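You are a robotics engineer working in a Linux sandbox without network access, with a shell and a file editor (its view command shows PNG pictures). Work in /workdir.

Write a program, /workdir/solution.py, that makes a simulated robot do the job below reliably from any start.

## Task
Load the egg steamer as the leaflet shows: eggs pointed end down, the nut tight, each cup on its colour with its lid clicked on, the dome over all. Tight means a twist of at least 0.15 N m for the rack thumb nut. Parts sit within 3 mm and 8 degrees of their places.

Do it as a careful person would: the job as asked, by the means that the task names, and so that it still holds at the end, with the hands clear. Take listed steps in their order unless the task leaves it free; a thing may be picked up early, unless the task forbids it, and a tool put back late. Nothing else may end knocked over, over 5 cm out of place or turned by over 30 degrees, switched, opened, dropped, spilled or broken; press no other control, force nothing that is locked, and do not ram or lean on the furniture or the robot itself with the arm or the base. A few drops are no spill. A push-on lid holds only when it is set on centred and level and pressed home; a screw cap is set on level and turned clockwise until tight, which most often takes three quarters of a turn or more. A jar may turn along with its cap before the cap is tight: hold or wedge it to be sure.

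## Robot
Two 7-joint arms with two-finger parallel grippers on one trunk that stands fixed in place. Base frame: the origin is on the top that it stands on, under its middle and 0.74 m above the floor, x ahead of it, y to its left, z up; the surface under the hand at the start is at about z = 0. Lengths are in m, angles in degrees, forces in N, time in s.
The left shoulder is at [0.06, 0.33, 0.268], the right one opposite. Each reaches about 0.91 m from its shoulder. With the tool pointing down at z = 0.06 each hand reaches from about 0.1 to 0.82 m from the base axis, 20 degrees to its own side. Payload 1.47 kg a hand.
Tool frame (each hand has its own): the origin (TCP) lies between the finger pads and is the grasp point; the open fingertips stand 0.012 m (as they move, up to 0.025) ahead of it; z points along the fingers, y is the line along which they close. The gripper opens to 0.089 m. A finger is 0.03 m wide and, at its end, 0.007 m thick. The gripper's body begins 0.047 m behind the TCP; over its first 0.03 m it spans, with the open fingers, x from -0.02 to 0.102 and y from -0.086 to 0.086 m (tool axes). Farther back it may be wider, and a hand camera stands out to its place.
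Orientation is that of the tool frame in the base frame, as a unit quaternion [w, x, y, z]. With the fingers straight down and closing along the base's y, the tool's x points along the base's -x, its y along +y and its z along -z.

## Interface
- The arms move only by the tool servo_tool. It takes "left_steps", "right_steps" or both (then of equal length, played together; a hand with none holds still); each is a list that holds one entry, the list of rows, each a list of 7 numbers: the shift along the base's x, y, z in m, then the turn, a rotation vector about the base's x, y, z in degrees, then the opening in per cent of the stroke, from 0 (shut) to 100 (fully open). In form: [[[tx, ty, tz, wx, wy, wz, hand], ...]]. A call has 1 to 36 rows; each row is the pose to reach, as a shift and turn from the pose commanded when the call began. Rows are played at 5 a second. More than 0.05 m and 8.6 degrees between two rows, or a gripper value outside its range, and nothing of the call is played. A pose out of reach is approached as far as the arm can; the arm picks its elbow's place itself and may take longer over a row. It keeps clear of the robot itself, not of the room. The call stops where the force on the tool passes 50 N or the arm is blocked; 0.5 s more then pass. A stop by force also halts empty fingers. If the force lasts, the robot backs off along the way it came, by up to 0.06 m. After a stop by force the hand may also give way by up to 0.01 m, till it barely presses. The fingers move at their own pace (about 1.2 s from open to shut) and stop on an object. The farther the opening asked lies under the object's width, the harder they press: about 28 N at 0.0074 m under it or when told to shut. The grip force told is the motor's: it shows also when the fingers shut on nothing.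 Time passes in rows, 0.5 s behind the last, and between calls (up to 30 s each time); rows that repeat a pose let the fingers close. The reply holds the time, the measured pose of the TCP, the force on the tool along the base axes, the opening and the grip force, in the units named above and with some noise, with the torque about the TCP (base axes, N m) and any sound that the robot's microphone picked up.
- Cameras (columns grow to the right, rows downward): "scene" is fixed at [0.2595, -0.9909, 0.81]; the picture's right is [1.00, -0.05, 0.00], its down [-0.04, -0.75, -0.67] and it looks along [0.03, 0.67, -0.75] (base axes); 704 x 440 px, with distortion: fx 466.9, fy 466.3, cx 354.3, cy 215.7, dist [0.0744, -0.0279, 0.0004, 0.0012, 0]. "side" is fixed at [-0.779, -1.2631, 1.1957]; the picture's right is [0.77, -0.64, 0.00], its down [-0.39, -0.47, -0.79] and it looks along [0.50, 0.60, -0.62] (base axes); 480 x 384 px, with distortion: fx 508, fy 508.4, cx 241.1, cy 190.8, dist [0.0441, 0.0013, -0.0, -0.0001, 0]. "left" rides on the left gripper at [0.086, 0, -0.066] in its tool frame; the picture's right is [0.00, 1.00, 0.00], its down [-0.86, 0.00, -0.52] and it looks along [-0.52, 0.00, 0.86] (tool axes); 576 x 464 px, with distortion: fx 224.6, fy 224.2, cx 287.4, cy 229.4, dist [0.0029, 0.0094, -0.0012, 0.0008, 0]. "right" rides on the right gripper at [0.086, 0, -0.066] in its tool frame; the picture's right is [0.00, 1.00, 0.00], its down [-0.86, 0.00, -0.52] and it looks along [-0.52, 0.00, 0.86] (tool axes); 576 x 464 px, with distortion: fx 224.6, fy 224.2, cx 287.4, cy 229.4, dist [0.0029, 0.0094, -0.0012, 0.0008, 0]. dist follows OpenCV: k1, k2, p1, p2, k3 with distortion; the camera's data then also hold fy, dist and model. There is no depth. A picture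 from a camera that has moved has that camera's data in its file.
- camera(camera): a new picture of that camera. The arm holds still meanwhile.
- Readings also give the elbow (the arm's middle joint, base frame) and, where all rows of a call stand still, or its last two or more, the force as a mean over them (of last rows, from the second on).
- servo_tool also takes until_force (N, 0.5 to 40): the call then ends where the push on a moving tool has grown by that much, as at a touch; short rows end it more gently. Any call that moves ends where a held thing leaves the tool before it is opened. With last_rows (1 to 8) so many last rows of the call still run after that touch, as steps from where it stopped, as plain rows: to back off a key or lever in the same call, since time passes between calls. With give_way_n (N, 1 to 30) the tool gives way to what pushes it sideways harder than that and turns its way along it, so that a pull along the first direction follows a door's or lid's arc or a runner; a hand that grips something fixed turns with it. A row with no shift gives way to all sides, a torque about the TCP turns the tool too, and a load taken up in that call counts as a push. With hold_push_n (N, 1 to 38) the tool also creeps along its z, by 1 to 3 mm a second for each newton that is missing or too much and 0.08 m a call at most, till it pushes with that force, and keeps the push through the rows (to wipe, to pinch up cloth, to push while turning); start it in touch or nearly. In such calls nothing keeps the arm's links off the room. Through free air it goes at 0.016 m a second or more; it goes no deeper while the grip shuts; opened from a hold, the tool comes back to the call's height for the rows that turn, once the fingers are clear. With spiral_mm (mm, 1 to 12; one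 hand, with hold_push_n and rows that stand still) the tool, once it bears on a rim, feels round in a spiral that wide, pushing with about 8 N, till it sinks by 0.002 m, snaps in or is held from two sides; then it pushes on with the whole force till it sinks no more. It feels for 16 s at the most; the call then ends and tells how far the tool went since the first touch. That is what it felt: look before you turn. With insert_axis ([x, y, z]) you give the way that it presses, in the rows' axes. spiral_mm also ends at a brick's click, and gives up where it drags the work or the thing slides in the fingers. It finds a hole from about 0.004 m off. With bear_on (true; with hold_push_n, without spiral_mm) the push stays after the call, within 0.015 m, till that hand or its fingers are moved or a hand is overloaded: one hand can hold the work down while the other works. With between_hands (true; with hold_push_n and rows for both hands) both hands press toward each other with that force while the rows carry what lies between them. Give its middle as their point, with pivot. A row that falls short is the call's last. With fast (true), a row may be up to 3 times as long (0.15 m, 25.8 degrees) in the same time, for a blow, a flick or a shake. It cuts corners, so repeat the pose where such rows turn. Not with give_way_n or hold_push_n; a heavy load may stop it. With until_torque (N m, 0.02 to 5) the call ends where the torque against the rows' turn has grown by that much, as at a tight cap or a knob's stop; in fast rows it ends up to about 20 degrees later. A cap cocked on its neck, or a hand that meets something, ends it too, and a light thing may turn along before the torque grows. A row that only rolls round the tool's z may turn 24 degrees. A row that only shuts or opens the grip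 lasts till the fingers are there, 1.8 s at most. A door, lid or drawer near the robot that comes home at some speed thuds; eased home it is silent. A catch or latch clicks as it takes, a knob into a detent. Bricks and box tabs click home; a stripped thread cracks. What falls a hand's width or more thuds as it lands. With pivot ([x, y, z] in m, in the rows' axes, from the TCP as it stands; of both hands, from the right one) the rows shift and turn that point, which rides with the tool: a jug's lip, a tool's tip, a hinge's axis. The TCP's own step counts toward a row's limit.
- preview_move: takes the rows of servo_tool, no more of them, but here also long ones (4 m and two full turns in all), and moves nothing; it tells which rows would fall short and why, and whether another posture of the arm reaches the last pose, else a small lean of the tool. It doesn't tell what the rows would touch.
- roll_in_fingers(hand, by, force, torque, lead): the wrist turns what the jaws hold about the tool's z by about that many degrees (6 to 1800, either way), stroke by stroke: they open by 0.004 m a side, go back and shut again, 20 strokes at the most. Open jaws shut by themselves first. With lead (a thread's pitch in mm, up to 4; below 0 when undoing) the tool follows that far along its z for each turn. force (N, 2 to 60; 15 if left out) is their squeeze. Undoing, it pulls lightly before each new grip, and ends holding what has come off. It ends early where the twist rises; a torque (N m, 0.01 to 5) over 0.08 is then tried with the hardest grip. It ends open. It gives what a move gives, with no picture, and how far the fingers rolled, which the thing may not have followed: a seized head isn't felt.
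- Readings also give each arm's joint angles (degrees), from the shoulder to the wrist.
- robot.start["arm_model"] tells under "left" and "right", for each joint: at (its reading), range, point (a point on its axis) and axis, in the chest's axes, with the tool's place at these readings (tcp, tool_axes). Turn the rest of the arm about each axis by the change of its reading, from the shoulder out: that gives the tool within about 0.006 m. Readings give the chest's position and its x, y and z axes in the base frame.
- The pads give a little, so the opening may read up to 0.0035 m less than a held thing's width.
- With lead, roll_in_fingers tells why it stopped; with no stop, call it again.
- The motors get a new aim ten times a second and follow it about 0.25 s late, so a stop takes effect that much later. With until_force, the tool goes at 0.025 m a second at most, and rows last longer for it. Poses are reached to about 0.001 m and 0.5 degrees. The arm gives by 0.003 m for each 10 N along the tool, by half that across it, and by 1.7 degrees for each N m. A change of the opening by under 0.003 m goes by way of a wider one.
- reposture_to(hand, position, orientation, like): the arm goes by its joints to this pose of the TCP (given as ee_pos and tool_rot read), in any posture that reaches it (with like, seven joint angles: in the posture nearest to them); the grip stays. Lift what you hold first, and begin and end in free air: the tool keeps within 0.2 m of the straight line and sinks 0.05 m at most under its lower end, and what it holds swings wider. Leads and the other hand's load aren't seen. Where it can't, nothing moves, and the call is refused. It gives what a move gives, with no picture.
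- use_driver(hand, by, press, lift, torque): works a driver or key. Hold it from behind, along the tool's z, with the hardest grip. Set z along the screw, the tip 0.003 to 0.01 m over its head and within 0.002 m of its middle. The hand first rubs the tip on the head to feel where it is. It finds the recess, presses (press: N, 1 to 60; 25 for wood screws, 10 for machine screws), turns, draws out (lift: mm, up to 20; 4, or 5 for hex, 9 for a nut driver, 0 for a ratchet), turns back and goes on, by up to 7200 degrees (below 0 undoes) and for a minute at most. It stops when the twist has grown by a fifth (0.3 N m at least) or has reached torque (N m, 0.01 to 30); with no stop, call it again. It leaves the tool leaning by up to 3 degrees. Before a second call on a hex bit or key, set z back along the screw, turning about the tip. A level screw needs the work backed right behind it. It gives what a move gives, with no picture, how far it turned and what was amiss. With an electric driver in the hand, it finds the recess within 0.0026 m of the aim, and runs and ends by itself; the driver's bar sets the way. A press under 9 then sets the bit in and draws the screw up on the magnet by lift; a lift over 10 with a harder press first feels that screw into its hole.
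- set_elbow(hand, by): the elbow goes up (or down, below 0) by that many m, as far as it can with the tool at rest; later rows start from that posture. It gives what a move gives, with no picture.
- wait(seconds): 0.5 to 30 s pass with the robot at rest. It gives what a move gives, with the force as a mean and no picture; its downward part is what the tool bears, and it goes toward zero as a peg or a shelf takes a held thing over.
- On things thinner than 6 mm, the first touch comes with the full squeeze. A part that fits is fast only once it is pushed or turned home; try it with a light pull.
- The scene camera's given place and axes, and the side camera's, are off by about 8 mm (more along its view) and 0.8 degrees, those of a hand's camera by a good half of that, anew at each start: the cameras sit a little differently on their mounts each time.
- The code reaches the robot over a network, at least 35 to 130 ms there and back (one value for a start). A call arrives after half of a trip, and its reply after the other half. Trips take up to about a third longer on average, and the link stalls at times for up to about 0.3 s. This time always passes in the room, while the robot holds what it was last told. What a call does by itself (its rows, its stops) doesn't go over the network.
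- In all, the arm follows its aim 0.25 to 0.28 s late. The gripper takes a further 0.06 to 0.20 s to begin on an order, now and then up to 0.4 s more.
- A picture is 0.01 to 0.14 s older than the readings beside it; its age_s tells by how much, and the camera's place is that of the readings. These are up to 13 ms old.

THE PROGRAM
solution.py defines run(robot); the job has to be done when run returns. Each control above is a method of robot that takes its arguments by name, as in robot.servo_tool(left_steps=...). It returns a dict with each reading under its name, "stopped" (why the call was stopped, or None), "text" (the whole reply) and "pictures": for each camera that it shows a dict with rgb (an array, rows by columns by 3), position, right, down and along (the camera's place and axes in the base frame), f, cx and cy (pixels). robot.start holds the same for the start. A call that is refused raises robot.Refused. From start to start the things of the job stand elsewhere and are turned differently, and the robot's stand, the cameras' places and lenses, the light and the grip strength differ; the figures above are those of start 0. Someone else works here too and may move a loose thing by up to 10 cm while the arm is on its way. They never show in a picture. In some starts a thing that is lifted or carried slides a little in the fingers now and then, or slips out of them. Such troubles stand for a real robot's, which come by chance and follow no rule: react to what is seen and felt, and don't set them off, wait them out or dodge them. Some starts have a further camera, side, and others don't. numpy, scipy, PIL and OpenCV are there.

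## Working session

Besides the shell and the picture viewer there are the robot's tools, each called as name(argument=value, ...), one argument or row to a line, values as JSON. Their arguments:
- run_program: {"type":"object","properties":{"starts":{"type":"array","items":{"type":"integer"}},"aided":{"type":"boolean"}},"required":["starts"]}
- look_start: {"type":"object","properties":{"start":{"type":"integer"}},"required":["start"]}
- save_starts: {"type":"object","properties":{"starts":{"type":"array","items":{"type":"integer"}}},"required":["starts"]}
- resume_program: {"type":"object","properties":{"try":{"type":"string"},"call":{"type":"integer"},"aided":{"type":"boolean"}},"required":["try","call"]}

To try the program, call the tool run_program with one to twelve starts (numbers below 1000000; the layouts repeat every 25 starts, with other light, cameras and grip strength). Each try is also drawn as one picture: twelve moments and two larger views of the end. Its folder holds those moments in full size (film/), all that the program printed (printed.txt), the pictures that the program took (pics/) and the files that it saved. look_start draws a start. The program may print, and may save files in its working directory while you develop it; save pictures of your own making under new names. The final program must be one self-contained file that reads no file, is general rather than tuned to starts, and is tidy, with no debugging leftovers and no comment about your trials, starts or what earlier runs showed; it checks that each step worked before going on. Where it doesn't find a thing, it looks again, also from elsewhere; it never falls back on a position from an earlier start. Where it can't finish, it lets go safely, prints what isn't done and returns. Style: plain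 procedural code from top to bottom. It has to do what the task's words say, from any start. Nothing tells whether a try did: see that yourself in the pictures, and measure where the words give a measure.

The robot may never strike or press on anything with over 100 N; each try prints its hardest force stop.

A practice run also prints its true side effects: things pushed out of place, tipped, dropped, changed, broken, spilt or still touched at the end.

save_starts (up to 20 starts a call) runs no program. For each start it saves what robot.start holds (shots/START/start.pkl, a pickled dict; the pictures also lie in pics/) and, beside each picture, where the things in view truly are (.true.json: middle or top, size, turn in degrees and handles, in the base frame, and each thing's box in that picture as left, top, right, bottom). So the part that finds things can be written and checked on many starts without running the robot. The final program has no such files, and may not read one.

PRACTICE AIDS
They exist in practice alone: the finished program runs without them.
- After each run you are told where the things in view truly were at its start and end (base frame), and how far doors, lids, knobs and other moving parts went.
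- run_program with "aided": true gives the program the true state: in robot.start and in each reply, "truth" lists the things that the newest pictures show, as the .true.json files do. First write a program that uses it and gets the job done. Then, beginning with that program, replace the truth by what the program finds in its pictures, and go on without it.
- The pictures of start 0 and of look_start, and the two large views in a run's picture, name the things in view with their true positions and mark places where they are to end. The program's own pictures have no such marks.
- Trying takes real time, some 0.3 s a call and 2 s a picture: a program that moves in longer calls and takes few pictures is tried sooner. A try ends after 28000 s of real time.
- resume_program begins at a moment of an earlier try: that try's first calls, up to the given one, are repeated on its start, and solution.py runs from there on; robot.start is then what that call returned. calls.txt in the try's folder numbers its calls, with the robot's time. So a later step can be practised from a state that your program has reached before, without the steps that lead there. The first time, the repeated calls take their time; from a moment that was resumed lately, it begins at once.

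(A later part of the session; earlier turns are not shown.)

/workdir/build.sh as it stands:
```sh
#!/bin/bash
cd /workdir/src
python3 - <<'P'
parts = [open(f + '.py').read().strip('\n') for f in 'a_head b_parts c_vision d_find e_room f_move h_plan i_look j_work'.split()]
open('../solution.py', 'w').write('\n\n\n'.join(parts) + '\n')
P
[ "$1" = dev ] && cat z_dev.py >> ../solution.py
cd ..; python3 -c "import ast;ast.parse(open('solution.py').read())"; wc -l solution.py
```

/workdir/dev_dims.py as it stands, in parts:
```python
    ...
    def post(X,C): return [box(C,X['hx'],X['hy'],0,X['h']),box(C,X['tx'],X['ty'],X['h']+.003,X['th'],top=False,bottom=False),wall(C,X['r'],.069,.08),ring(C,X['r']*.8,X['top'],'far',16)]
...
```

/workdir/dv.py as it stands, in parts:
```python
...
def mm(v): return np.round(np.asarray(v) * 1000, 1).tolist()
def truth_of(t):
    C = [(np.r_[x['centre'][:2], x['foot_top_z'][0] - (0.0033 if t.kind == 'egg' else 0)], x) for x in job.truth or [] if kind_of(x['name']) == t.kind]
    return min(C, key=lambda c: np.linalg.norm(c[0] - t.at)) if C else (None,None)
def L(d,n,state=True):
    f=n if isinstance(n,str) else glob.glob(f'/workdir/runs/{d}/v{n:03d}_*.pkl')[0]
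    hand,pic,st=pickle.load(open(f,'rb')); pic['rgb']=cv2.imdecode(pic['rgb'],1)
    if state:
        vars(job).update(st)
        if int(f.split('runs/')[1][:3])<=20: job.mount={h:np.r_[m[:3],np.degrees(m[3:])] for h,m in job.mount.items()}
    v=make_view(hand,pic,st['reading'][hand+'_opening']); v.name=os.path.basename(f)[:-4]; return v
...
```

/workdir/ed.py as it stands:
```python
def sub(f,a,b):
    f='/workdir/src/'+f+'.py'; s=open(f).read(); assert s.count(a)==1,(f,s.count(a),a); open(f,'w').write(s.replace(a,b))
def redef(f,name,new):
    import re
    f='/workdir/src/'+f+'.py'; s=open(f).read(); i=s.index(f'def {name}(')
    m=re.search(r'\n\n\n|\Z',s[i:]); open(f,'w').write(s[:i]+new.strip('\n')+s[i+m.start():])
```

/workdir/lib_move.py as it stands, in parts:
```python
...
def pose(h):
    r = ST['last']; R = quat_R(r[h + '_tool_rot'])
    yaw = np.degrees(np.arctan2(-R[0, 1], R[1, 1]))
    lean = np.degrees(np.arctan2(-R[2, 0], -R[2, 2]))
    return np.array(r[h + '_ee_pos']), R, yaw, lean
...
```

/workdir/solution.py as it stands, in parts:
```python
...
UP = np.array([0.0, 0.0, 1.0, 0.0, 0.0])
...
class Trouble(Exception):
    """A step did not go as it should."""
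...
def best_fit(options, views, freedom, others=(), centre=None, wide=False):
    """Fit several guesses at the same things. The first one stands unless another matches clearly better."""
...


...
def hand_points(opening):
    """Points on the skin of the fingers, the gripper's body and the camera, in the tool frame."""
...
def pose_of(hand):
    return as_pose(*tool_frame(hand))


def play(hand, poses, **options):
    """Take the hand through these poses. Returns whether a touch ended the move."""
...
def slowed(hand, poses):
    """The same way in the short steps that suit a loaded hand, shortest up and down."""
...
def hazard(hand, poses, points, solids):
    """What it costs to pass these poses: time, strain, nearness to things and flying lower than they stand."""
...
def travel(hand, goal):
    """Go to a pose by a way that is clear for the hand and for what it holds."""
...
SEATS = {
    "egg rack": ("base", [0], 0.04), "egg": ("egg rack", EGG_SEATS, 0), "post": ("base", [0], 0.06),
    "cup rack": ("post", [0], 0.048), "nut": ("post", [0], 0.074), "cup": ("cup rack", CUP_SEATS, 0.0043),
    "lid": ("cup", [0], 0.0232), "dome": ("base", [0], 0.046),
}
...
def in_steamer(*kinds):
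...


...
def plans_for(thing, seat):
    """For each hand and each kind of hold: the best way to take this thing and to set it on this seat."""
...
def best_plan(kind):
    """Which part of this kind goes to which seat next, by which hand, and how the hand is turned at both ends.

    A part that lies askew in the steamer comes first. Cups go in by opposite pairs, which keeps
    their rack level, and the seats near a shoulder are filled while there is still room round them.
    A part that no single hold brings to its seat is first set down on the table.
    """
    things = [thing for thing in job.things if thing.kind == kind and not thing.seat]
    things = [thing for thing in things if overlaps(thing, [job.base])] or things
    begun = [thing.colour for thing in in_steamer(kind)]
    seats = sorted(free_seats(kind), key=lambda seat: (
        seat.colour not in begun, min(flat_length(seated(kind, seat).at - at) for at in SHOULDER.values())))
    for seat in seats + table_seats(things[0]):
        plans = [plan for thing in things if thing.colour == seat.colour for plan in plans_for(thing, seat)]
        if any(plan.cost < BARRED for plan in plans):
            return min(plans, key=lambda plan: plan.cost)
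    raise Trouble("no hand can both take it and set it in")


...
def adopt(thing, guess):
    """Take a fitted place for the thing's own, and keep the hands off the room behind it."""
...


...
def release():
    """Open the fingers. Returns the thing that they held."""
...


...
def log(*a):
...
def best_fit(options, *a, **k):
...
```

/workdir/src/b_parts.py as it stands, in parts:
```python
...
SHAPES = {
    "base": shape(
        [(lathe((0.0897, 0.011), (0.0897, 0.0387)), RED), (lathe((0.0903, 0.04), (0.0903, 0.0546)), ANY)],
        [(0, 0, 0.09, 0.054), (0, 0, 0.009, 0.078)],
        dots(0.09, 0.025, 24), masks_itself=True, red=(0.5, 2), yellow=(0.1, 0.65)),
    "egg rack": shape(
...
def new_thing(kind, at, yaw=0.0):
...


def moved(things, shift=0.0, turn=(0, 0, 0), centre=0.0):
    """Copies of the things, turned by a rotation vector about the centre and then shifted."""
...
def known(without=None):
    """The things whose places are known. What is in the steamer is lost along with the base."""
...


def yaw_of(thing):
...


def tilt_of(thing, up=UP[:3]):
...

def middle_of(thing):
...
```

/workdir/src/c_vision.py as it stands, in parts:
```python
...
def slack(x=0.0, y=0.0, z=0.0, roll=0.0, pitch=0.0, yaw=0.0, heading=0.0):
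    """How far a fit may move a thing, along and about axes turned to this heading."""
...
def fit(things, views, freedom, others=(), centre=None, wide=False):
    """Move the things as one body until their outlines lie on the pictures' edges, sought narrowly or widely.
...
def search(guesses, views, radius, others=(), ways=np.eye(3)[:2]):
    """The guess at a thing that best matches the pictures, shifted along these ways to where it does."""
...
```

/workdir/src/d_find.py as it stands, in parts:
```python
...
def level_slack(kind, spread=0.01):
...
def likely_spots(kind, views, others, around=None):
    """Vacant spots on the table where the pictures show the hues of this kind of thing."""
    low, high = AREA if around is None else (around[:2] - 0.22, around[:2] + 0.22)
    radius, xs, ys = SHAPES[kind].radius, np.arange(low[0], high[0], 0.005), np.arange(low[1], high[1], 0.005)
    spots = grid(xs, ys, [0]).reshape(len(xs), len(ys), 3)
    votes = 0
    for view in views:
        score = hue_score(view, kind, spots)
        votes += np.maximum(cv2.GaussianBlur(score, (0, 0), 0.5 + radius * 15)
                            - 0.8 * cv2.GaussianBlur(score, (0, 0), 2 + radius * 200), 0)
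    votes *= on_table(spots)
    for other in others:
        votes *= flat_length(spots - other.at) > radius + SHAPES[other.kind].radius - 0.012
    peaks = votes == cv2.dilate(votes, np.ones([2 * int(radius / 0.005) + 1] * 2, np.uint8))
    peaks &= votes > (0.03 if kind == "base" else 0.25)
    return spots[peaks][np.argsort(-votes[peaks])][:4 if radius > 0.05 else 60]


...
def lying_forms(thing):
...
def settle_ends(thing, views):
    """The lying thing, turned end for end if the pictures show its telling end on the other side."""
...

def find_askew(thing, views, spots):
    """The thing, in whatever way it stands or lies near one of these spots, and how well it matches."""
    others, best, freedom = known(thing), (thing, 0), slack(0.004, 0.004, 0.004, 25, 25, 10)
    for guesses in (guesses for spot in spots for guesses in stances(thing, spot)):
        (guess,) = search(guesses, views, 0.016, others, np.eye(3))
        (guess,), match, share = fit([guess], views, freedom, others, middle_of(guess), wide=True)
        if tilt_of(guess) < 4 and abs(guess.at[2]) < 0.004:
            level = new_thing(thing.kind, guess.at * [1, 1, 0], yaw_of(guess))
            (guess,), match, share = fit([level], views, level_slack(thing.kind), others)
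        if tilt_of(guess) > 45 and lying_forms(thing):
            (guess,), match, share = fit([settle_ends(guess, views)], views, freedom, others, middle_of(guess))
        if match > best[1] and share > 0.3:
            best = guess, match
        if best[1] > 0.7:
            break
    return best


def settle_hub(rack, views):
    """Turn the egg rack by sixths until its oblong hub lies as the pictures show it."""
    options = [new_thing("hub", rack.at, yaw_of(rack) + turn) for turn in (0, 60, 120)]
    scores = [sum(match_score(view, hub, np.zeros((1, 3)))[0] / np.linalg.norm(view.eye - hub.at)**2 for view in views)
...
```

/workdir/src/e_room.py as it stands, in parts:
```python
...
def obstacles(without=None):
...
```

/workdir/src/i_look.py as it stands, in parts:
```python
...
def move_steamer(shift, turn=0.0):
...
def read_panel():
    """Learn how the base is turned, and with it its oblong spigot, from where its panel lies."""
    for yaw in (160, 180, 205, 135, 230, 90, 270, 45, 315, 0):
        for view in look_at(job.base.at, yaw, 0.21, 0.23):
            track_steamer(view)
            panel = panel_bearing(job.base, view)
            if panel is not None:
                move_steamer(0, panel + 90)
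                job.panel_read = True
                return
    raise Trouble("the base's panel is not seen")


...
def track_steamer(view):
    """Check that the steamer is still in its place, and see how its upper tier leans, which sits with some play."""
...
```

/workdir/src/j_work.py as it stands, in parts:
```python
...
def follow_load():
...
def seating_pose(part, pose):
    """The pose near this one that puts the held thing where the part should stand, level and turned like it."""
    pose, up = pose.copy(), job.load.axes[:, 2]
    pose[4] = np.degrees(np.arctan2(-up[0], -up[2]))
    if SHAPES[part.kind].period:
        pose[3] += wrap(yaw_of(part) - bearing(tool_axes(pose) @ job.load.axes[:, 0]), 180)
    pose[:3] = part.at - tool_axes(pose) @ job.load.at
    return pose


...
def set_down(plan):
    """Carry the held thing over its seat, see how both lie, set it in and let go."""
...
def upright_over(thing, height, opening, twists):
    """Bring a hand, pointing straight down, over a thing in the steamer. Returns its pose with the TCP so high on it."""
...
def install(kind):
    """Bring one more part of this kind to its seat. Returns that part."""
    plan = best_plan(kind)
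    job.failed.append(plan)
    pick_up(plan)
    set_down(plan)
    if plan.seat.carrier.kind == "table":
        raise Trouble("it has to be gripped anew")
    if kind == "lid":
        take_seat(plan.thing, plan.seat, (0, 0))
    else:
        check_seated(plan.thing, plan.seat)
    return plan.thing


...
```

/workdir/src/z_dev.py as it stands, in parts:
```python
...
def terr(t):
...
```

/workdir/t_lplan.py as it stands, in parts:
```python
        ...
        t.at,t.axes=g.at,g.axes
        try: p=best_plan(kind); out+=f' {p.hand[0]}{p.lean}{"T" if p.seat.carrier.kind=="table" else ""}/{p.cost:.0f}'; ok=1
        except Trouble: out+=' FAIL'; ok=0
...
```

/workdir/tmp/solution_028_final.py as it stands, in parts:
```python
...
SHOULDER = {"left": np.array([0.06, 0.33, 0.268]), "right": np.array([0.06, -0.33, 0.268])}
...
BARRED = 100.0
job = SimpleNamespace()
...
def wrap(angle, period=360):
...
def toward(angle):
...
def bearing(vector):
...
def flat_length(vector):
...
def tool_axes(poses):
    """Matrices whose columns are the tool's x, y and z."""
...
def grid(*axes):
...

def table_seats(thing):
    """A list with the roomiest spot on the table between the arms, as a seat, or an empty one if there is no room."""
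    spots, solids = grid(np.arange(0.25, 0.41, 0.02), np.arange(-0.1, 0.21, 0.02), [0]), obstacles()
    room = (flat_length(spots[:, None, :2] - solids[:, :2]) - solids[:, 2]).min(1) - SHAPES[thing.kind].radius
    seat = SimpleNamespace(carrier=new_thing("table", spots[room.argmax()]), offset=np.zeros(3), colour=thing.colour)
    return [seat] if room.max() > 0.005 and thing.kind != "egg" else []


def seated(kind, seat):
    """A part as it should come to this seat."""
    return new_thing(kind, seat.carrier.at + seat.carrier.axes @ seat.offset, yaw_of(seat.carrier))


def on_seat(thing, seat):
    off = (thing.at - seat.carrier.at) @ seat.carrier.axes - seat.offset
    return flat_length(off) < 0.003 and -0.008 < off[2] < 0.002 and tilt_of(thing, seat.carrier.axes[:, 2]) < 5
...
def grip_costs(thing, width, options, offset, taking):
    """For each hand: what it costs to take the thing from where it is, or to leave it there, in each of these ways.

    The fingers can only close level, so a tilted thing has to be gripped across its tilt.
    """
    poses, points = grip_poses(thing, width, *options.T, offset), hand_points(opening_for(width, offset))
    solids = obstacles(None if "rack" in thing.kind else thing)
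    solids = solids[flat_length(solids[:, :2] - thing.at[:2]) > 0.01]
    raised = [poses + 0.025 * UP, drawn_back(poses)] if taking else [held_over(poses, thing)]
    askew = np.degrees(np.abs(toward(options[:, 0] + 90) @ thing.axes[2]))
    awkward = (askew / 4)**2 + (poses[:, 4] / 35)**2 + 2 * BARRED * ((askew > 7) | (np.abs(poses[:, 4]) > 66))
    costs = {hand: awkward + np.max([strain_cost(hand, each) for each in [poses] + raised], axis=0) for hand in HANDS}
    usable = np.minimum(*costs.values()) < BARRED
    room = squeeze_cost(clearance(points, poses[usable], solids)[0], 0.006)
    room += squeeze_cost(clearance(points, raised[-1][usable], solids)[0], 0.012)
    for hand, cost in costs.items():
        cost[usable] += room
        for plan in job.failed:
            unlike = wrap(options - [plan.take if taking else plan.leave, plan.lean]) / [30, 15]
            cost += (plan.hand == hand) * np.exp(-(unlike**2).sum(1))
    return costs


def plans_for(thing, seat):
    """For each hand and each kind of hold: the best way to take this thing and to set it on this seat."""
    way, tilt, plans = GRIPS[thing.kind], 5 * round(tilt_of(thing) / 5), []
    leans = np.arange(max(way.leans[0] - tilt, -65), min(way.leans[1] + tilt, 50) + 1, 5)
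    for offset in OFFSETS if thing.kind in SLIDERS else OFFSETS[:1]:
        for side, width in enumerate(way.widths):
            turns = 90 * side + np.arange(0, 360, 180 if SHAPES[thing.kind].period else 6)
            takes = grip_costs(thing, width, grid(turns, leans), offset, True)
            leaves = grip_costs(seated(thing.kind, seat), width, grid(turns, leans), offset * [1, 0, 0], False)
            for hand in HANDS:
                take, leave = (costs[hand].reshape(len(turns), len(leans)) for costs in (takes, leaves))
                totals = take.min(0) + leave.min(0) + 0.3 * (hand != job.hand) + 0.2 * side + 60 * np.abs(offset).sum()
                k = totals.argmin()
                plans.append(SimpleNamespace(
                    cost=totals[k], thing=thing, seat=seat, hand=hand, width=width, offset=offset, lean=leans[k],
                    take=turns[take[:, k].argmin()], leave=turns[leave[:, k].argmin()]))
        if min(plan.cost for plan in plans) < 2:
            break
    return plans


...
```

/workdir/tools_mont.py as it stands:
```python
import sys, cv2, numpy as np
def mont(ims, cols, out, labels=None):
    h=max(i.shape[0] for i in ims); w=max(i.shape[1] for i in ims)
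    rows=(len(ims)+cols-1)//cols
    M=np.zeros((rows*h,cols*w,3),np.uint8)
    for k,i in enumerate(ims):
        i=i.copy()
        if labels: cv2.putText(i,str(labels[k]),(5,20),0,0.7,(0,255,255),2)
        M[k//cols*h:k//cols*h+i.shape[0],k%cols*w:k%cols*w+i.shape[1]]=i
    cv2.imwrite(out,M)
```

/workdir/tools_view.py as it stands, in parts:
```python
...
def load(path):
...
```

View /workdir/tmp/m.png

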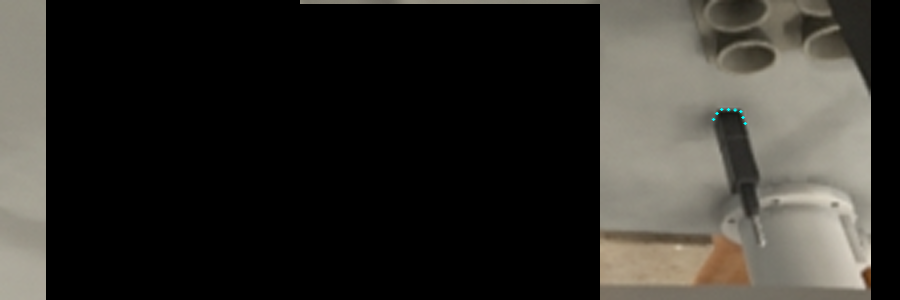

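```bash
cd /workdir; python3 - <<'E'
from ed import *
sub('d_find','''    peaks = votes == cv2.dilate''','''    for x, y, size, _, _ in job.tray if "post" in kind else ():
        votes *= flat_length(spots - [x, y, 0]) > size
    peaks = votes == cv2.dilate''')
redef('d_find','stances','''
def stances(thing, spot, lying):
    """Guesses at how a thing may stand or lie at a spot, each with its middle as high as if it stood."""
    period, upright = SHAPES[thing.kind].period, new_thing(thing.kind, spot)
    if lying:
        angles = grid(range(0, 360, 20), (65, 90) if thing.kind == "egg" else (87,), (0, 90) if period else (0,))
    else:
        tilts = {"egg": (20, 40), "cup": (10,), "lid": (10,)}.get(thing.kind, ())
        angles = np.r_[grid(yaw_of(thing) + np.arange(-12, 13, 6 if period else 30), [0], [0]),
                       grid(range(0, 360, 24), tilts, [0])]
    return [moved([upright], 0, turn, middle_of(upright))[0]
            for turn in Rotation.from_euler("ZYZ", angles, degrees=True).as_rotvec(degrees=True)]
''')
redef('d_find','find_askew','''
def find_askew(thing, views, spots):
    """The thing, in whatever way it stands or lies near one of these spots, and how well it matches."""
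    others, best, freedom = known(thing), (thing, 0), slack(0.004, 0.004, 0.004, 25, 25, 10)
    cases = [(spot, False) for spot in spots]
    cases += [(spot, True) for spot in spots if thing.kind == "egg" or lying_forms(thing) and spot[2] < 0.03]
    for spot, lying in cases:
        (guess,) = search(stances(thing, spot, lying), views, 0.016, others, np.eye(3))
        (guess,), match, share = fit([guess], views, freedom, others, middle_of(guess), wide=True)
        if tilt_of(guess) < 4 and abs(guess.at[2]) < 0.004:
            level = new_thing(thing.kind, guess.at * [1, 1, 0], yaw_of(guess))
            (guess,), match, share = fit([level], views, level_slack(thing.kind), others)
        if tilt_of(guess) > 45 and lying_forms(thing):
            (guess,), match, share = fit([settle_ends(guess, views)], views, freedom, others, middle_of(guess))
            match -= 0.12
        if match > best[1] and share > 0.3:
            best = guess, match
        if best[1] > 0.7:
            break
    return best
''')
redef('h_plan','table_seats','''
def table_seats(thing):
    """Seats on the roomiest spot of the table between the arms: upright, or still lying but with its top to an arm."""
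    spots, solids = grid(np.arange(0.25, 0.41, 0.02), np.arange(-0.1, 0.21, 0.02), [0]), obstacles(thing)
    room = (flat_length(spots[:, None, :2] - solids[:, :2]) - solids[:, 2]).min(1) - SHAPES[thing.kind].radius
    spot, middle = spots[room.argmax()], middle_of(thing)
    places = [new_thing(thing.kind, spot)] if room.max() > 0.005 and thing.kind != "egg" else []
    for shoulder in SHOULDER.values() if room.max() > 0.005 and tilt_of(thing) > 45 else ():
        turn = bearing(shoulder - spot) - bearing(thing.axes[:, 2])
        places += moved([thing], (spot - middle) * [1, 1, 0], (0, 0, turn), middle)
    return [SimpleNamespace(carrier=None, place=place, colour=thing.colour) for place in places]
''')
redef('h_plan','seated','''
def seated(kind, seat):
    """A part as it should come to this seat."""
    if not seat.carrier:
        return seat.place
    return new_thing(kind, seat.carrier.at + seat.carrier.axes @ seat.offset, yaw_of(seat.carrier))
''')
sub('h_plan','''    leans = np.arange(max(way.leans[0] - tilt, -65), min(way.leans[1] + tilt, 50) + 1, 5)
''','''    leans = np.arange(way.leans[0] - tilt, way.leans[1] + tilt + 1, 5)
''')
sub('h_plan','''2 * BARRED * ((askew > 7) | (np.abs(poses[:, 4]) > 66))''','''2 * BARRED * ((askew > 7) | (poses[:, 4] < -66) | (poses[:, 4] > 51))''')
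sub('j_work','''    pose, up = pose.copy(), job.load.axes[:, 2]
    pose[4] = np.degrees(np.arctan2(-up[0], -up[2]))
    if SHAPES[part.kind].period:
        pose[3] += wrap(yaw_of(part) - bearing(tool_axes(pose) @ job.load.axes[:, 0]), 180)
''','''    pose, up = pose.copy(), job.load.axes[:, 2]
    if tilt_of(part) < 45:
        pose[4] = np.degrees(np.arctan2(-up[0], -up[2]))
        if SHAPES[part.kind].period:
            pose[3] += wrap(yaw_of(part) - bearing(tool_axes(pose) @ job.load.axes[:, 0]), 180)
''')
sub('j_work','''        track_steamer(view)
        if carrier.kind == "cup":
''','''        if carrier:
            track_steamer(view)
        if carrier and carrier.kind == "cup":
''')
sub('j_work','''    if plan.seat.carrier.kind == "table":
''','''    if not plan.seat.carrier:
''')
E
sed -i 's/"T" if p.seat.carrier.kind=="table" else ""/"" if p.seat.carrier else "T" if tilt_of(p.seat.place)<45 else "LAY"/' t_lplan.py
export OMP_NUM_THREADS=1; (time python3 t_lplan.py 0 1 3 5 8) 2>&1 | grep -v '^$\|user\|sys' & python3 t_lplan.py 1 10 12 14 0 > tmp/o2; wait; cat tmp/o2
```

```text
1 post  r35/4 r50/4 l100LAY/0 l100LAY/0
1 nut  l35/4 r40/4 r40/4 l110LAY/1
1 cup  r115LAY/3 r45/4 r105LAY/2 r-55/4
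3 post  FAIL r40/4 r-90LAY/2 FAIL
3 nut  l-110LAY/4 FAIL r40/4 l-60/4
3 cup  FAIL r-55/4 FAIL FAIL
5 post  r40/4 r35/5 r-60/5 l100LAY/0
5 nut  l45/4 l-55/4 l-55/4 l-55/4
5 cup  r-55/4 r-55/4 r110LAY/3 r-55/4
8 post  l-65/5 FAIL l30T/6 l-55/5
8 nut  l115LAY/6 FAIL l110LAY/2 l110LAY/1
8 cup  r-60/7 FAIL r95LAY/2 FAIL
{'post': np.float64(0.8125), 'nut': np.float64(0.875), 'cup': np.float64(0.6875)}
real	1m58.462s
10 post  r30/4 l-65/5 l-65/5 l-65/5
10 nut  l-60/4 l105LAY/1 l-60/4 l-55/4
10 cup  l115LAY/2 l-55/4 r105LAY/2 r-55/4
12 post  l-55/5 l-60/4 r35/4 l95LAY/0
12 nut  l100LAY/0 l100LAY/0 l105LAY/1 l45/4
12 cup  r50/5 r-60/4 r-55/4 r-65/4
14 post  l95LAY/0 l-65/5 l95LAY/0 r40/4
14 nut  l110LAY/1 l45/4 l40/5 l-60/4
14 cup  r-55/4 r50/4 r-55/4 r50/6
0 post  r35/4 l115LAY/3 l-65/5 l-65/6
0 nut  l40/3 l105LAY/1 l100LAY/0 l100LAY/0
0 cup  FAIL FAIL r35/4 r30/7
{'post': np.float64(1.0), 'nut': np.float64(1.0), 'cup': np.float64(0.875)}
```

```bash
cd /workdir; python3 - <<'E'
from ed import *
sub('h_plan','''    for seat in seats + table_seats(things[0]):
        plans = [plan for thing in things if thing.colour == seat.colour for plan in plans_for(thing, seat)]
''','''    choices = [(seat, [thing for thing in things if thing.colour == seat.colour]) for seat in seats]
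    for seat, fitting in choices + [(seat, [thing]) for thing in things for seat in table_seats(thing)]:
        plans = [plan for thing in fitting for plan in plans_for(thing, seat)]
''')
sub('h_plan','''SimpleNamespace(carrier=None, place=place, colour=thing.colour)''','''SimpleNamespace(carrier=None, place=place)''')
E
cat > src/z_inject.py <<'E'

# ---- dev: injected drops
_pick = pick_up
job.dropped = {}
def pick_up(plan):
    _pick(plan)
    kind, hand = plan.thing.kind, plan.hand
    if not hasattr(job, 'rng'): job.rng = np.random.default_rng(int(abs(job.base.at[0]) * 1e7))
    n = job.dropped[kind] = job.dropped.get(kind, 0) + 1
    if n not in DROPS.get(kind, ()): return
    h = job.rng.uniform(*HEIGHTS)
    P = pose_of(hand) + UP * h
    if TILTED:
        Q = P + np.c_[job.rng.normal(0, .025, (300, 2)), np.zeros(300), job.rng.uniform(-180, 180, 300), np.full(300, -62 - P[4])]
        c = hazard(hand, Q, np.r_[hand_points(plan.width + .01), job.load.points], obstacles(plan.thing))
        ok = np.flatnonzero(c < max(1.6, c.min() + .3))
        if c.min() < 6: travel(hand, Q[ok[0]])
    else:
        play(hand, slowed(hand, P[None]))
    log('INJECT', kind, f'h{h:.3f}')
    thing = release(); thing.at, thing.lost = thing.at * [1, 1, 0], True
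    raise Trouble(f"injected drop {h + 0.025:.2f}")
_left = steps_left
def steps_left():
    return [k for k in _left() if k not in SKIP]
E
./build.sh dev; cat src/z_inject.py >> solution.py; echo "DROPS={'post':(1,),'nut':(1,),'cup':(1,4)}; HEIGHTS=(0.0,0.01); TILTED=True; SKIP=('egg','lid','dome')" >> solution.py
```

```text
1671 solution.py
```

run_program(
  starts=[60,62,64,66],
  aided=true,
)

```text
start 60: the program ran to its end; ended at 193 s after 68 calls; force stops 0; side effects: none; picture: runs/030_start60/film.png
truly, at the start (base frame, m): egg steamer base middle [0.361, -0.162, 0.039], turned -81.0 degrees; egg rack middle [0.384, 0.084, 0.01], turned -76.0 degrees; brown egg middle [0.137, 0.054, 0.032], turned -89.0 degrees; brown egg middle [0.137, -0.004, 0.032], turned -89.0 degrees; brown egg middle [0.138, -0.062, 0.032], turned -89.0 degrees; brown egg middle [0.195, 0.055, 0.032], turned -89.0 degrees; brown egg middle [0.195, -0.003, 0.032], turned -89.0 degrees; brown egg middle [0.196, -0.061, 0.032], turned -89.0 degrees; tier post middle [0.271, 0.26, 0.041], turned -107.0 degrees; cup rack middle [0.406, 0.325, 0.01], turned -103.0 degrees; green egg bite cup middle [0.17, -0.24, 0.015], turned -75.0 degrees; orange egg bite cup middle [0.197, -0.352, 0.015], turned -125.0 degrees; green egg bite cup middle [0.344, -0.318, 0.015], turned -54.0 degrees; orange egg bite cup middle [0.34, -0.416, 0.015], turned -88.0 degrees; steamer dome middle [0.488, -0.386, 0.075], turned -96.0 degrees; rack thumb nut middle [0.22, 0.275, 0.009], turned -101.0 degrees
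truly, at the end (base frame, m): egg steamer base middle [0.361, -0.162, 0.039], turned -81.0 degrees; egg rack middle [0.384, 0.084, 0.01], turned -76.0 degrees; brown egg middle [0.137, 0.054, 0.032], turned -89.0 degrees; brown egg middle [0.137, -0.004, 0.032], turned -89.0 degrees; brown egg middle [0.138, -0.062, 0.032], turned -89.0 degrees; brown egg middle [0.195, 0.055, 0.032], turned -89.0 degrees; brown egg middle [0.195, -0.003, 0.032], turned -89.0 degrees; brown egg middle [0.196, -0.061, 0.032], turned -89.0 degrees; tier post middle [0.271, 0.26, 0.041], turned -107.0 degrees; cup rack middle [0.406, 0.325, 0.01], turned -103.0 degrees; green egg bite cup middle [0.17, -0.24, 0.015], turned -75.0 degrees; orange egg bite cup middle [0.197, -0.352, 0.015], turned -125.0 degrees; green egg bite cup middle [0.344, -0.318, 0.015], turned -54.0 degrees; orange egg bite cup middle [0.34, -0.416, 0.015], turned -88.0 degrees; steamer dome middle [0.488, -0.386, 0.075], turned -96.0 degrees; rack thumb nut middle [0.22, 0.275, 0.009], turned -101.0 degrees
    try: r = orig(*a, **k)
             ~~~~^^^^^^^^^
  File "solution.py", line 1244, in read_panel
    track_steamer(view)
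    ~~~~~~~~~~~~~^^^^^^
  File "solution.py", line 1288, in track_steamer
    fitted, match, share = best_fit([lower, moved(lower, shift)], [view], freedom, loose + tier)
                           ~~~~~~~~^^^^^^^^^^^^^^^^^^^^^^^^^^^^^^^^^^^^^^^^^^^^^^^^^^^^^^^^^^^^^
  File "solution.py", line 1665, in best_fit
    rack = next(t for t in r[0] if t.kind == 'cup rack'); log('   tier', len(r[0]), f'm{r[1]:.2f} s{r[2]:.2f} tilt{tilt_of(rack):.1f}', terr(rack))
StopIteration

start 62: the program ran to its end; ended at 191 s after 67 calls; force stops 0; side effects: none; picture: runs/030_start62/film.png
truly, at the start (base frame, m): egg steamer base middle [0.301, -0.259, 0.039], turned -101.0 degrees; egg rack middle [0.379, -0.029, 0.01], turned -87.0 degrees; brown egg middle [0.168, 0.047, 0.032], turned -112.0 degrees; brown egg middle [0.146, -0.007, 0.032], turned -112.0 degrees; brown egg middle [0.124, -0.06, 0.032], turned -112.0 degrees; brown egg middle [0.221, 0.026, 0.032], turned -112.0 degrees; brown egg middle [0.2, -0.028, 0.032], turned -112.0 degrees; brown egg middle [0.178, -0.082, 0.032], turned -112.0 degrees; tier post middle [0.187, 0.156, 0.041], turned -90.0 degrees; cup rack middle [0.397, 0.192, 0.01], turned -120.0 degrees; green egg bite cup middle [0.203, -0.423, 0.015], turned -93.0 degrees; orange egg bite cup middle [0.111, -0.421, 0.015], turned -61.0 degrees; green egg bite cup middle [0.312, -0.439, 0.015], turned -73.0 degrees; orange egg bite cup middle [0.182, -0.503, 0.015], turned -111.0 degrees; steamer dome middle [0.445, -0.502, 0.075], turned -88.0 degrees; rack thumb nut middle [0.242, 0.229, 0.009], turned -85.0 degrees
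truly, at the end (base frame, m): egg steamer base middle [0.301, -0.259, 0.039], turned -101.0 degrees; egg rack middle [0.379, -0.029, 0.01], turned -87.0 degrees; brown egg middle [0.168, 0.047, 0.032], turned -112.0 degrees; brown egg middle [0.146, -0.007, 0.032], turned -112.0 degrees; brown egg middle [0.124, -0.06, 0.032], turned -112.0 degrees; brown egg middle [0.221, 0.026, 0.032], turned -112.0 degrees; brown egg middle [0.2, -0.028, 0.032], turned -112.0 degrees; brown egg middle [0.178, -0.082, 0.032], turned -112.0 degrees; tier post middle [0.187, 0.156, 0.041], turned -90.0 degrees; cup rack middle [0.397, 0.192, 0.01], turned -120.0 degrees; green egg bite cup middle [0.203, -0.423, 0.015], turned -93.0 degrees; orange egg bite cup middle [0.111, -0.421, 0.015], turned -61.0 degrees; green egg bite cup middle [0.312, -0.439, 0.015], turned -73.0 degrees; orange egg bite cup middle [0.182, -0.503, 0.015], turned -111.0 degrees; steamer dome middle [0.445, -0.502, 0.075], turned -88.0 degrees; rack thumb nut middle [0.242, 0.229, 0.009], turned -85.0 degrees
    try: r = orig(*a, **k)
             ~~~~^^^^^^^^^
  File "solution.py", line 1244, in read_panel
    track_steamer(view)
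    ~~~~~~~~~~~~~^^^^^^
  File "solution.py", line 1288, in track_steamer
    fitted, match, share = best_fit([lower, moved(lower, shift)], [view], freedom, loose + tier)
                           ~~~~~~~~^^^^^^^^^^^^^^^^^^^^^^^^^^^^^^^^^^^^^^^^^^^^^^^^^^^^^^^^^^^^^
  File "solution.py", line 1665, in best_fit
    rack = next(t for t in r[0] if t.kind == 'cup rack'); log('   tier', len(r[0]), f'm{r[1]:.2f} s{r[2]:.2f} tilt{tilt_of(rack):.1f}', terr(rack))
StopIteration

start 64: the program ran to its end; ended at 190 s after 68 calls; force stops 0; side effects: none; picture: runs/030_start64/film.png
truly, at the start (base frame, m): egg steamer base middle [0.367, -0.27, 0.039], turned -94.0 degrees; egg rack middle [0.409, -0.07, 0.01], turned -93.0 degrees; brown egg middle [0.17, 0.083, 0.032], turned -109.0 degrees; brown egg middle [0.152, 0.028, 0.032], turned -109.0 degrees; brown egg middle [0.133, -0.027, 0.032], turned -109.0 degrees; brown egg middle [0.225, 0.064, 0.032], turned -109.0 degrees; brown egg middle [0.207, 0.01, 0.032], turned -109.0 degrees; brown egg middle [0.188, -0.045, 0.032], turned -109.0 degrees; tier post middle [0.208, 0.15, 0.041], turned -66.0 degrees; cup rack middle [0.417, 0.143, 0.01], turned -98.0 degrees; green egg bite cup middle [0.17, -0.398, 0.015], turned -93.0 degrees; orange egg bite cup middle [0.131, -0.484, 0.015], turned -75.0 degrees; green egg bite cup middle [0.266, -0.458, 0.015], turned -58.0 degrees; orange egg bite cup middle [0.371, -0.479, 0.015], turned -77.0 degrees; steamer dome middle [0.522, -0.501, 0.075], turned -75.0 degrees; rack thumb nut middle [0.18, 0.223, 0.009], turned -100.0 degrees
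truly, at the end (base frame, m): egg steamer base middle [0.367, -0.27, 0.039], turned -94.0 degrees; egg rack middle [0.409, -0.07, 0.01], turned -93.0 degrees; brown egg middle [0.17, 0.083, 0.032], turned -109.0 degrees; brown egg middle [0.152, 0.028, 0.032], turned -109.0 degrees; brown egg middle [0.133, -0.027, 0.032], turned -109.0 degrees; brown egg middle [0.225, 0.064, 0.032], turned -109.0 degrees; brown egg middle [0.207, 0.01, 0.032], turned -109.0 degrees; brown egg middle [0.188, -0.045, 0.032], turned -109.0 degrees; tier post middle [0.208, 0.15, 0.041], turned -66.0 degrees; cup rack middle [0.417, 0.143, 0.01], turned -98.0 degrees; green egg bite cup middle [0.17, -0.398, 0.015], turned -93.0 degrees; orange egg bite cup middle [0.131, -0.484, 0.015], turned -75.0 degrees; green egg bite cup middle [0.266, -0.458, 0.015], turned -58.0 degrees; orange egg bite cup middle [0.371, -0.479, 0.015], turned -77.0 degrees; steamer dome middle [0.522, -0.501, 0.075], turned -75.0 degrees; rack thumb nut middle [0.18, 0.223, 0.009], turned -100.0 degrees
    try: r = orig(*a, **k)
             ~~~~^^^^^^^^^
  File "solution.py", line 1244, in read_panel
    track_steamer(view)
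    ~~~~~~~~~~~~~^^^^^^
  File "solution.py", line 1288, in track_steamer
    fitted, match, share = best_fit([lower, moved(lower, shift)], [view], freedom, loose + tier)
                           ~~~~~~~~^^^^^^^^^^^^^^^^^^^^^^^^^^^^^^^^^^^^^^^^^^^^^^^^^^^^^^^^^^^^^
  File "solution.py", line 1665, in best_fit
    rack = next(t for t in r[0] if t.kind == 'cup rack'); log('   tier', len(r[0]), f'm{r[1]:.2f} s{r[2]:.2f} tilt{tilt_of(rack):.1f}', terr(rack))
StopIteration

start 66: the program ran to its end; ended at 191 s after 68 calls; force stops 0; side effects: none; picture: runs/030_start66/film.png
truly, at the start (base frame, m): egg steamer base middle [0.364, -0.164, 0.039], turned -95.0 degrees; egg rack middle [0.424, 0.053, 0.01], turned -66.0 degrees; brown egg middle [0.121, 0.123, 0.032], turned -78.0 degrees; brown egg middle [0.133, 0.066, 0.032], turned -78.0 degrees; brown egg middle [0.145, 0.009, 0.032], turned -78.0 degrees; brown egg middle [0.177, 0.135, 0.032], turned -78.0 degrees; brown egg middle [0.19, 0.078, 0.032], turned -78.0 degrees; brown egg middle [0.202, 0.022, 0.032], turned -78.0 degrees; tier post middle [0.272, 0.148, 0.041], turned -53.0 degrees; cup rack middle [0.449, 0.301, 0.01], turned -126.0 degrees; green egg bite cup middle [0.174, -0.268, 0.015], turned -68.0 degrees; orange egg bite cup middle [0.197, -0.419, 0.015], turned -77.0 degrees; green egg bite cup middle [0.355, -0.32, 0.015], turned -86.0 degrees; orange egg bite cup middle [0.275, -0.332, 0.015], turned -92.0 degrees; steamer dome middle [0.523, -0.373, 0.075], turned -96.0 degrees; rack thumb nut middle [0.186, 0.314, 0.009], turned -127.0 degrees
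truly, at the end (base frame, m): egg steamer base middle [0.364, -0.164, 0.039], turned -95.0 degrees; egg rack middle [0.424, 0.053, 0.01], turned -66.0 degrees; brown egg middle [0.121, 0.123, 0.032], turned -78.0 degrees; brown egg middle [0.133, 0.066, 0.032], turned -78.0 degrees; brown egg middle [0.145, 0.009, 0.032], turned -78.0 degrees; brown egg middle [0.177, 0.135, 0.032], turned -78.0 degrees; brown egg middle [0.19, 0.078, 0.032], turned -78.0 degrees; brown egg middle [0.202, 0.022, 0.032], turned -78.0 degrees; tier post middle [0.272, 0.148, 0.041], turned -53.0 degrees; cup rack middle [0.449, 0.301, 0.01], turned -126.0 degrees; green egg bite cup middle [0.174, -0.268, 0.015], turned -68.0 degrees; orange egg bite cup middle [0.197, -0.419, 0.015], turned -77.0 degrees; green egg bite cup middle [0.355, -0.32, 0.015], turned -86.0 degrees; orange egg bite cup middle [0.275, -0.332, 0.015], turned -92.0 degrees; steamer dome middle [0.523, -0.373, 0.075], turned -96.0 degrees; rack thumb nut middle [0.186, 0.314, 0.009], turned -127.0 degrees
    try: r = orig(*a, **k)
             ~~~~^^^^^^^^^
  File "solution.py", line 1244, in read_panel
    track_steamer(view)
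    ~~~~~~~~~~~~~^^^^^^
  File "solution.py", line 1288, in track_steamer
    fitted, match, share = best_fit([lower, moved(lower, shift)], [view], freedom, loose + tier)
                           ~~~~~~~~^^^^^^^^^^^^^^^^^^^^^^^^^^^^^^^^^^^^^^^^^^^^^^^^^^^^^^^^^^^^^
  File "solution.py", line 1665, in best_fit
    rack = next(t for t in r[0] if t.kind == 'cup rack'); log('   tier', len(r[0]), f'm{r[1]:.2f} s{r[2]:.2f} tilt{tilt_of(rack):.1f}', terr(rack))
StopIteration
```

```bash
cd /workdir; python3 - <<'E'
from ed import *
sub('z_dev','''        rack = next(t for t in r[0] if t.kind == 'cup rack'); log('   tier', len(r[0]), f'm{r[1]:.2f} s{r[2]:.2f} tilt{tilt_of(rack):.1f}', terr(rack))
''','''        rack = next((t for t in r[0] if t.kind == 'cup rack'), None)
        if rack: log('   tier', len(r[0]), f'm{r[1]:.2f} s{r[2]:.2f} tilt{tilt_of(rack):.1f}', terr(rack))
        else: log('   track', len(r[0]), f'm{r[1]:.2f} s{r[2]:.2f}', mm(r[0][0].at - options[0][0].at), terr(r[0][0]))
''')
E
cat > t_track.py <<'E'
from dv import *
import sys,dv
_b=best_fit; last=[]
def bf(o,*a,**k):
    r=_b(o,*a,**k); last.append((r[1],r[2])); return r
dv.best_fit=bf
for d in sys.argv[2:]:
    E=[];t0=time.time()
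    for f in sorted(glob.glob(f'runs/{d}/v*set_down.pkl')+glob.glob(f'runs/{d}/v*upright_over.pkl')):
        v=L('',f); at,x=truth_of(job.base)
        if at is None or job.base.lost: continue
        if job.load: follow_load()
        move_steamer(float(sys.argv[1])*toward(np.random.uniform(0,360)))
        e0=flat_length(job.base.at-at); last.clear()
        try: track_steamer(v)
        except Trouble as e: print(e)
        E.append((e0*1e3,flat_length(job.base.at-at)*1e3,last[0][0]))
    print(d,' '.join(f'{a:.0f}>{b:.1f}({m:.1f})' for a,b,m in E),f'{(time.time()-t0)/len(E):.1f}s')
E
export OMP_NUM_THREADS=1; python3 t_track.py 0 029_start112 026_start25 026_start31 026_start49 > tmp/o1 & python3 t_track.py 0.006 029_start108 026_start25 026_start31 026_start49; wait; cat tmp/o1
```

```text
029_start108 7>0.5(0.7) 6>0.8(1.0) 6>0.8(0.9) 6>0.6(0.9) 5>0.5(0.9) 6>0.6(0.9) 5>0.6(0.8) 6>0.6(0.7) 7>0.6(0.7) 7>0.5(0.5) 6>4.3(0.6) 6>6.0(0.0) 6>0.3(0.8) 6>0.2(0.8) 6>0.8(0.8) 7>6.6(0.1) 6>0.2(0.6) 6>0.7(0.8) 6>0.1(0.8) 6>4.4(0.5) 1.1s
026_start25 6>1.7(0.5) 7>1.0(0.9) 7>1.2(0.8) 7>0.7(0.9) 5>1.0(0.8) 7>1.2(0.9) 7>1.0(0.6) 6>1.9(0.5) 7>7.2(0.2) 6>1.7(0.6) 6>1.2(0.5) 7>6.7(0.3) 7>1.0(0.7) 6>6.5(0.0) 7>0.8(0.8) 7>4.6(0.7) 6>0.9(0.6) 5>0.9(0.6) 7>0.7(0.8) 6>5.3(0.6) 1.1s
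026_start31 6>0.3(0.6) 6>0.6(0.9) 6>0.5(0.9) 7>0.6(0.9) 6>0.4(0.9) 6>0.4(0.9) 6>1.3(0.8) 6>0.7(0.7) 6>6.3(0.3) 6>1.0(0.5) 7>6.7(0.3) 6>5.6(0.3) 6>0.6(0.8) 7>6.6(0.0) 6>0.7(0.8) 7>6.7(0.2) 6>6.1(0.0) 6>0.4(0.7) 6>0.7(0.8) 7>6.5(0.4) 1.2s
026_start49 6>5.8(0.3) 6>0.8(0.9) 5>0.9(0.9) 7>6.7(0.1) 7>1.0(0.9) 7>0.9(0.8) 6>1.0(0.9) 5>1.2(0.9) 6>0.6(0.7) 5>5.0(0.4) 5>5.4(0.7) 6>5.9(0.0) 5>0.9(0.7) 7>7.0(0.0) 7>0.6(0.7) 6>2.7(0.5) 6>0.7(0.7) 7>6.8(0.0) 5>1.0(0.8) 6>5.6(0.4) 1.2s
029_start112 1>0.5(0.6) 6>0.5(0.7) 6>0.3(0.6) 6>4.0(0.7) 6>3.3(0.5) 1>0.5(0.9) 1>0.2(0.9) 0>1.3(0.9) 1>0.6(0.9) 1>1.1(0.9) 1>0.9(0.8) 1>0.5(0.8) 0>0.5(0.5) 1>1.0(0.5) 1>0.2(0.6) 0>0.7(0.6) 1>0.5(0.8) 0>0.5(0.0) 0>1.0(0.8) 1>0.8(0.5) 1>0.8(0.3) 1>0.7(0.7) 1>0.4(0.8) 0>4.8(0.6) 1.0s
026_start25 0>1.5(0.5) 1>1.0(0.9) 1>1.2(0.8) 1>0.8(0.9) 1>1.0(0.8) 1>1.2(0.9) 1>1.1(0.6) 1>2.1(0.5) 2>1.3(0.5) 1>1.4(0.7) 2>1.3(0.5) 1>1.1(0.5) 1>1.0(0.7) 1>0.8(0.0) 1>0.8(0.7) 1>0.9(0.5) 1>1.0(0.7) 1>0.9(0.7) 1>0.6(0.8) 1>0.6(0.4) 1.1s
026_start31 0>0.2(0.6) 0>0.6(0.9) 0>0.5(0.9) 1>0.6(0.9) 0>0.4(0.9) 1>0.4(0.9) 0>1.3(0.8) 1>0.4(0.7) 0>0.3(0.6) 1>0.7(0.5) 1>0.5(0.5) 0>0.7(0.6) 0>0.4(0.8) 1>0.6(0.0) 1>0.7(0.8) 1>0.3(0.7) 0>0.3(0.2) 0>0.3(0.7) 0>0.5(0.8) 1>0.5(0.4) 1.2s
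026_start49 1>0.5(0.6) 1>0.8(1.0) 1>0.9(0.9) 1>1.1(0.9) 1>1.0(0.9) 1>0.9(0.8) 1>1.0(0.9) 1>1.2(0.9) 1>0.9(0.6) 1>0.8(0.6) 1>5.4(0.8) 1>1.2(0.5) 1>0.9(0.7) 1>1.1(0.0) 1>0.6(0.8) 1>1.1(0.7) 1>0.8(0.8) 1>0.8(0.0) 1>0.9(0.8) 1>0.9(0.4) 1.2s
```

```bash
cd /workdir; python3 - <<'E'
from ed import *
redef('i_look','track_steamer','''
def track_steamer(view):
    """Check that the steamer is still in its place, and see how its upper tier leans, which sits with some play."""
    tier = in_steamer("post", "cup rack", "nut", "cup", "lid") if in_steamer("cup rack") else []
    lower = in_steamer("base", "egg rack", "egg") if tier else in_steamer()
    loose = [thing for thing in known() if not thing.seat and thing.kind != "dome"]
    spread = 0.0015 if tier else 0.003
    freedom = slack(spread, spread, yaw=2 * (len(lower) > 1))
    fitted, match, share = fit(lower, [view], freedom, loose + tier)
    if match < 0.35 and not tier:
        shift = search([job.base], [view], 0.012, known(job.base))[0].at - job.base.at
        fitted, match, share = best_fit([lower, moved(lower, shift)], [view], freedom, loose)
    for thing, guess in zip(lower, fitted) if match > 0.45 else ():
        adopt(thing, guess)
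    if tier:
        options, spigot = [rocked(tier, angle) for angle in (0, -3, 3)], job.base.at + SEATS["post"][2] * UP[:3]
        freedom = slack(0.002, 0.002, 0.0005, 4, 2, 3, yaw_of(job.base))
        fitted, tier_match, _ = best_fit(options, [view], freedom, loose, spigot, wide=True)
        for thing, guess in zip(tier, fitted) if tier_match > 0.35 else ():
            adopt(thing, guess)
        match = max(match, tier_match)
    if match < 0.12 and share > 0.25:
        job.base.lost = True
        raise Trouble("the steamer is not where it was seen last")
''')
redef('i_look','rocked','''
def rocked(tier, angle):
    """The upper tier, upright on the base's spigot and then rocked so far about the long side of its post."""
    (post,) = [thing for thing in tier if thing.kind == "post"]
    upright = new_thing("post", job.base.at + SEATS["post"][2] * UP[:3], yaw_of(post))
    rock = Rotation.from_rotvec(angle * upright.axes[:, 0], degrees=True)
    turn = rock * Rotation.from_matrix(upright.axes @ post.axes.T)
    return moved(tier, upright.at - post.at, turn.as_rotvec(degrees=True), post.at)
''')
E
cat > mkinj.sh <<'E'
#!/bin/bash
cd /workdir; ./build.sh dev; cat src/z_inject.py >> solution.py; echo "$1" >> solution.py; python3 -c "import solution"
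E
chmod +x mkinj.sh; ./mkinj.sh "DROPS={'post':(1,),'nut':(1,),'cup':(1,4)}; HEIGHTS=(0.0,0.01); TILTED=True; SKIP=('egg','lid','dome')"
```

```text
1676 solution.py
```

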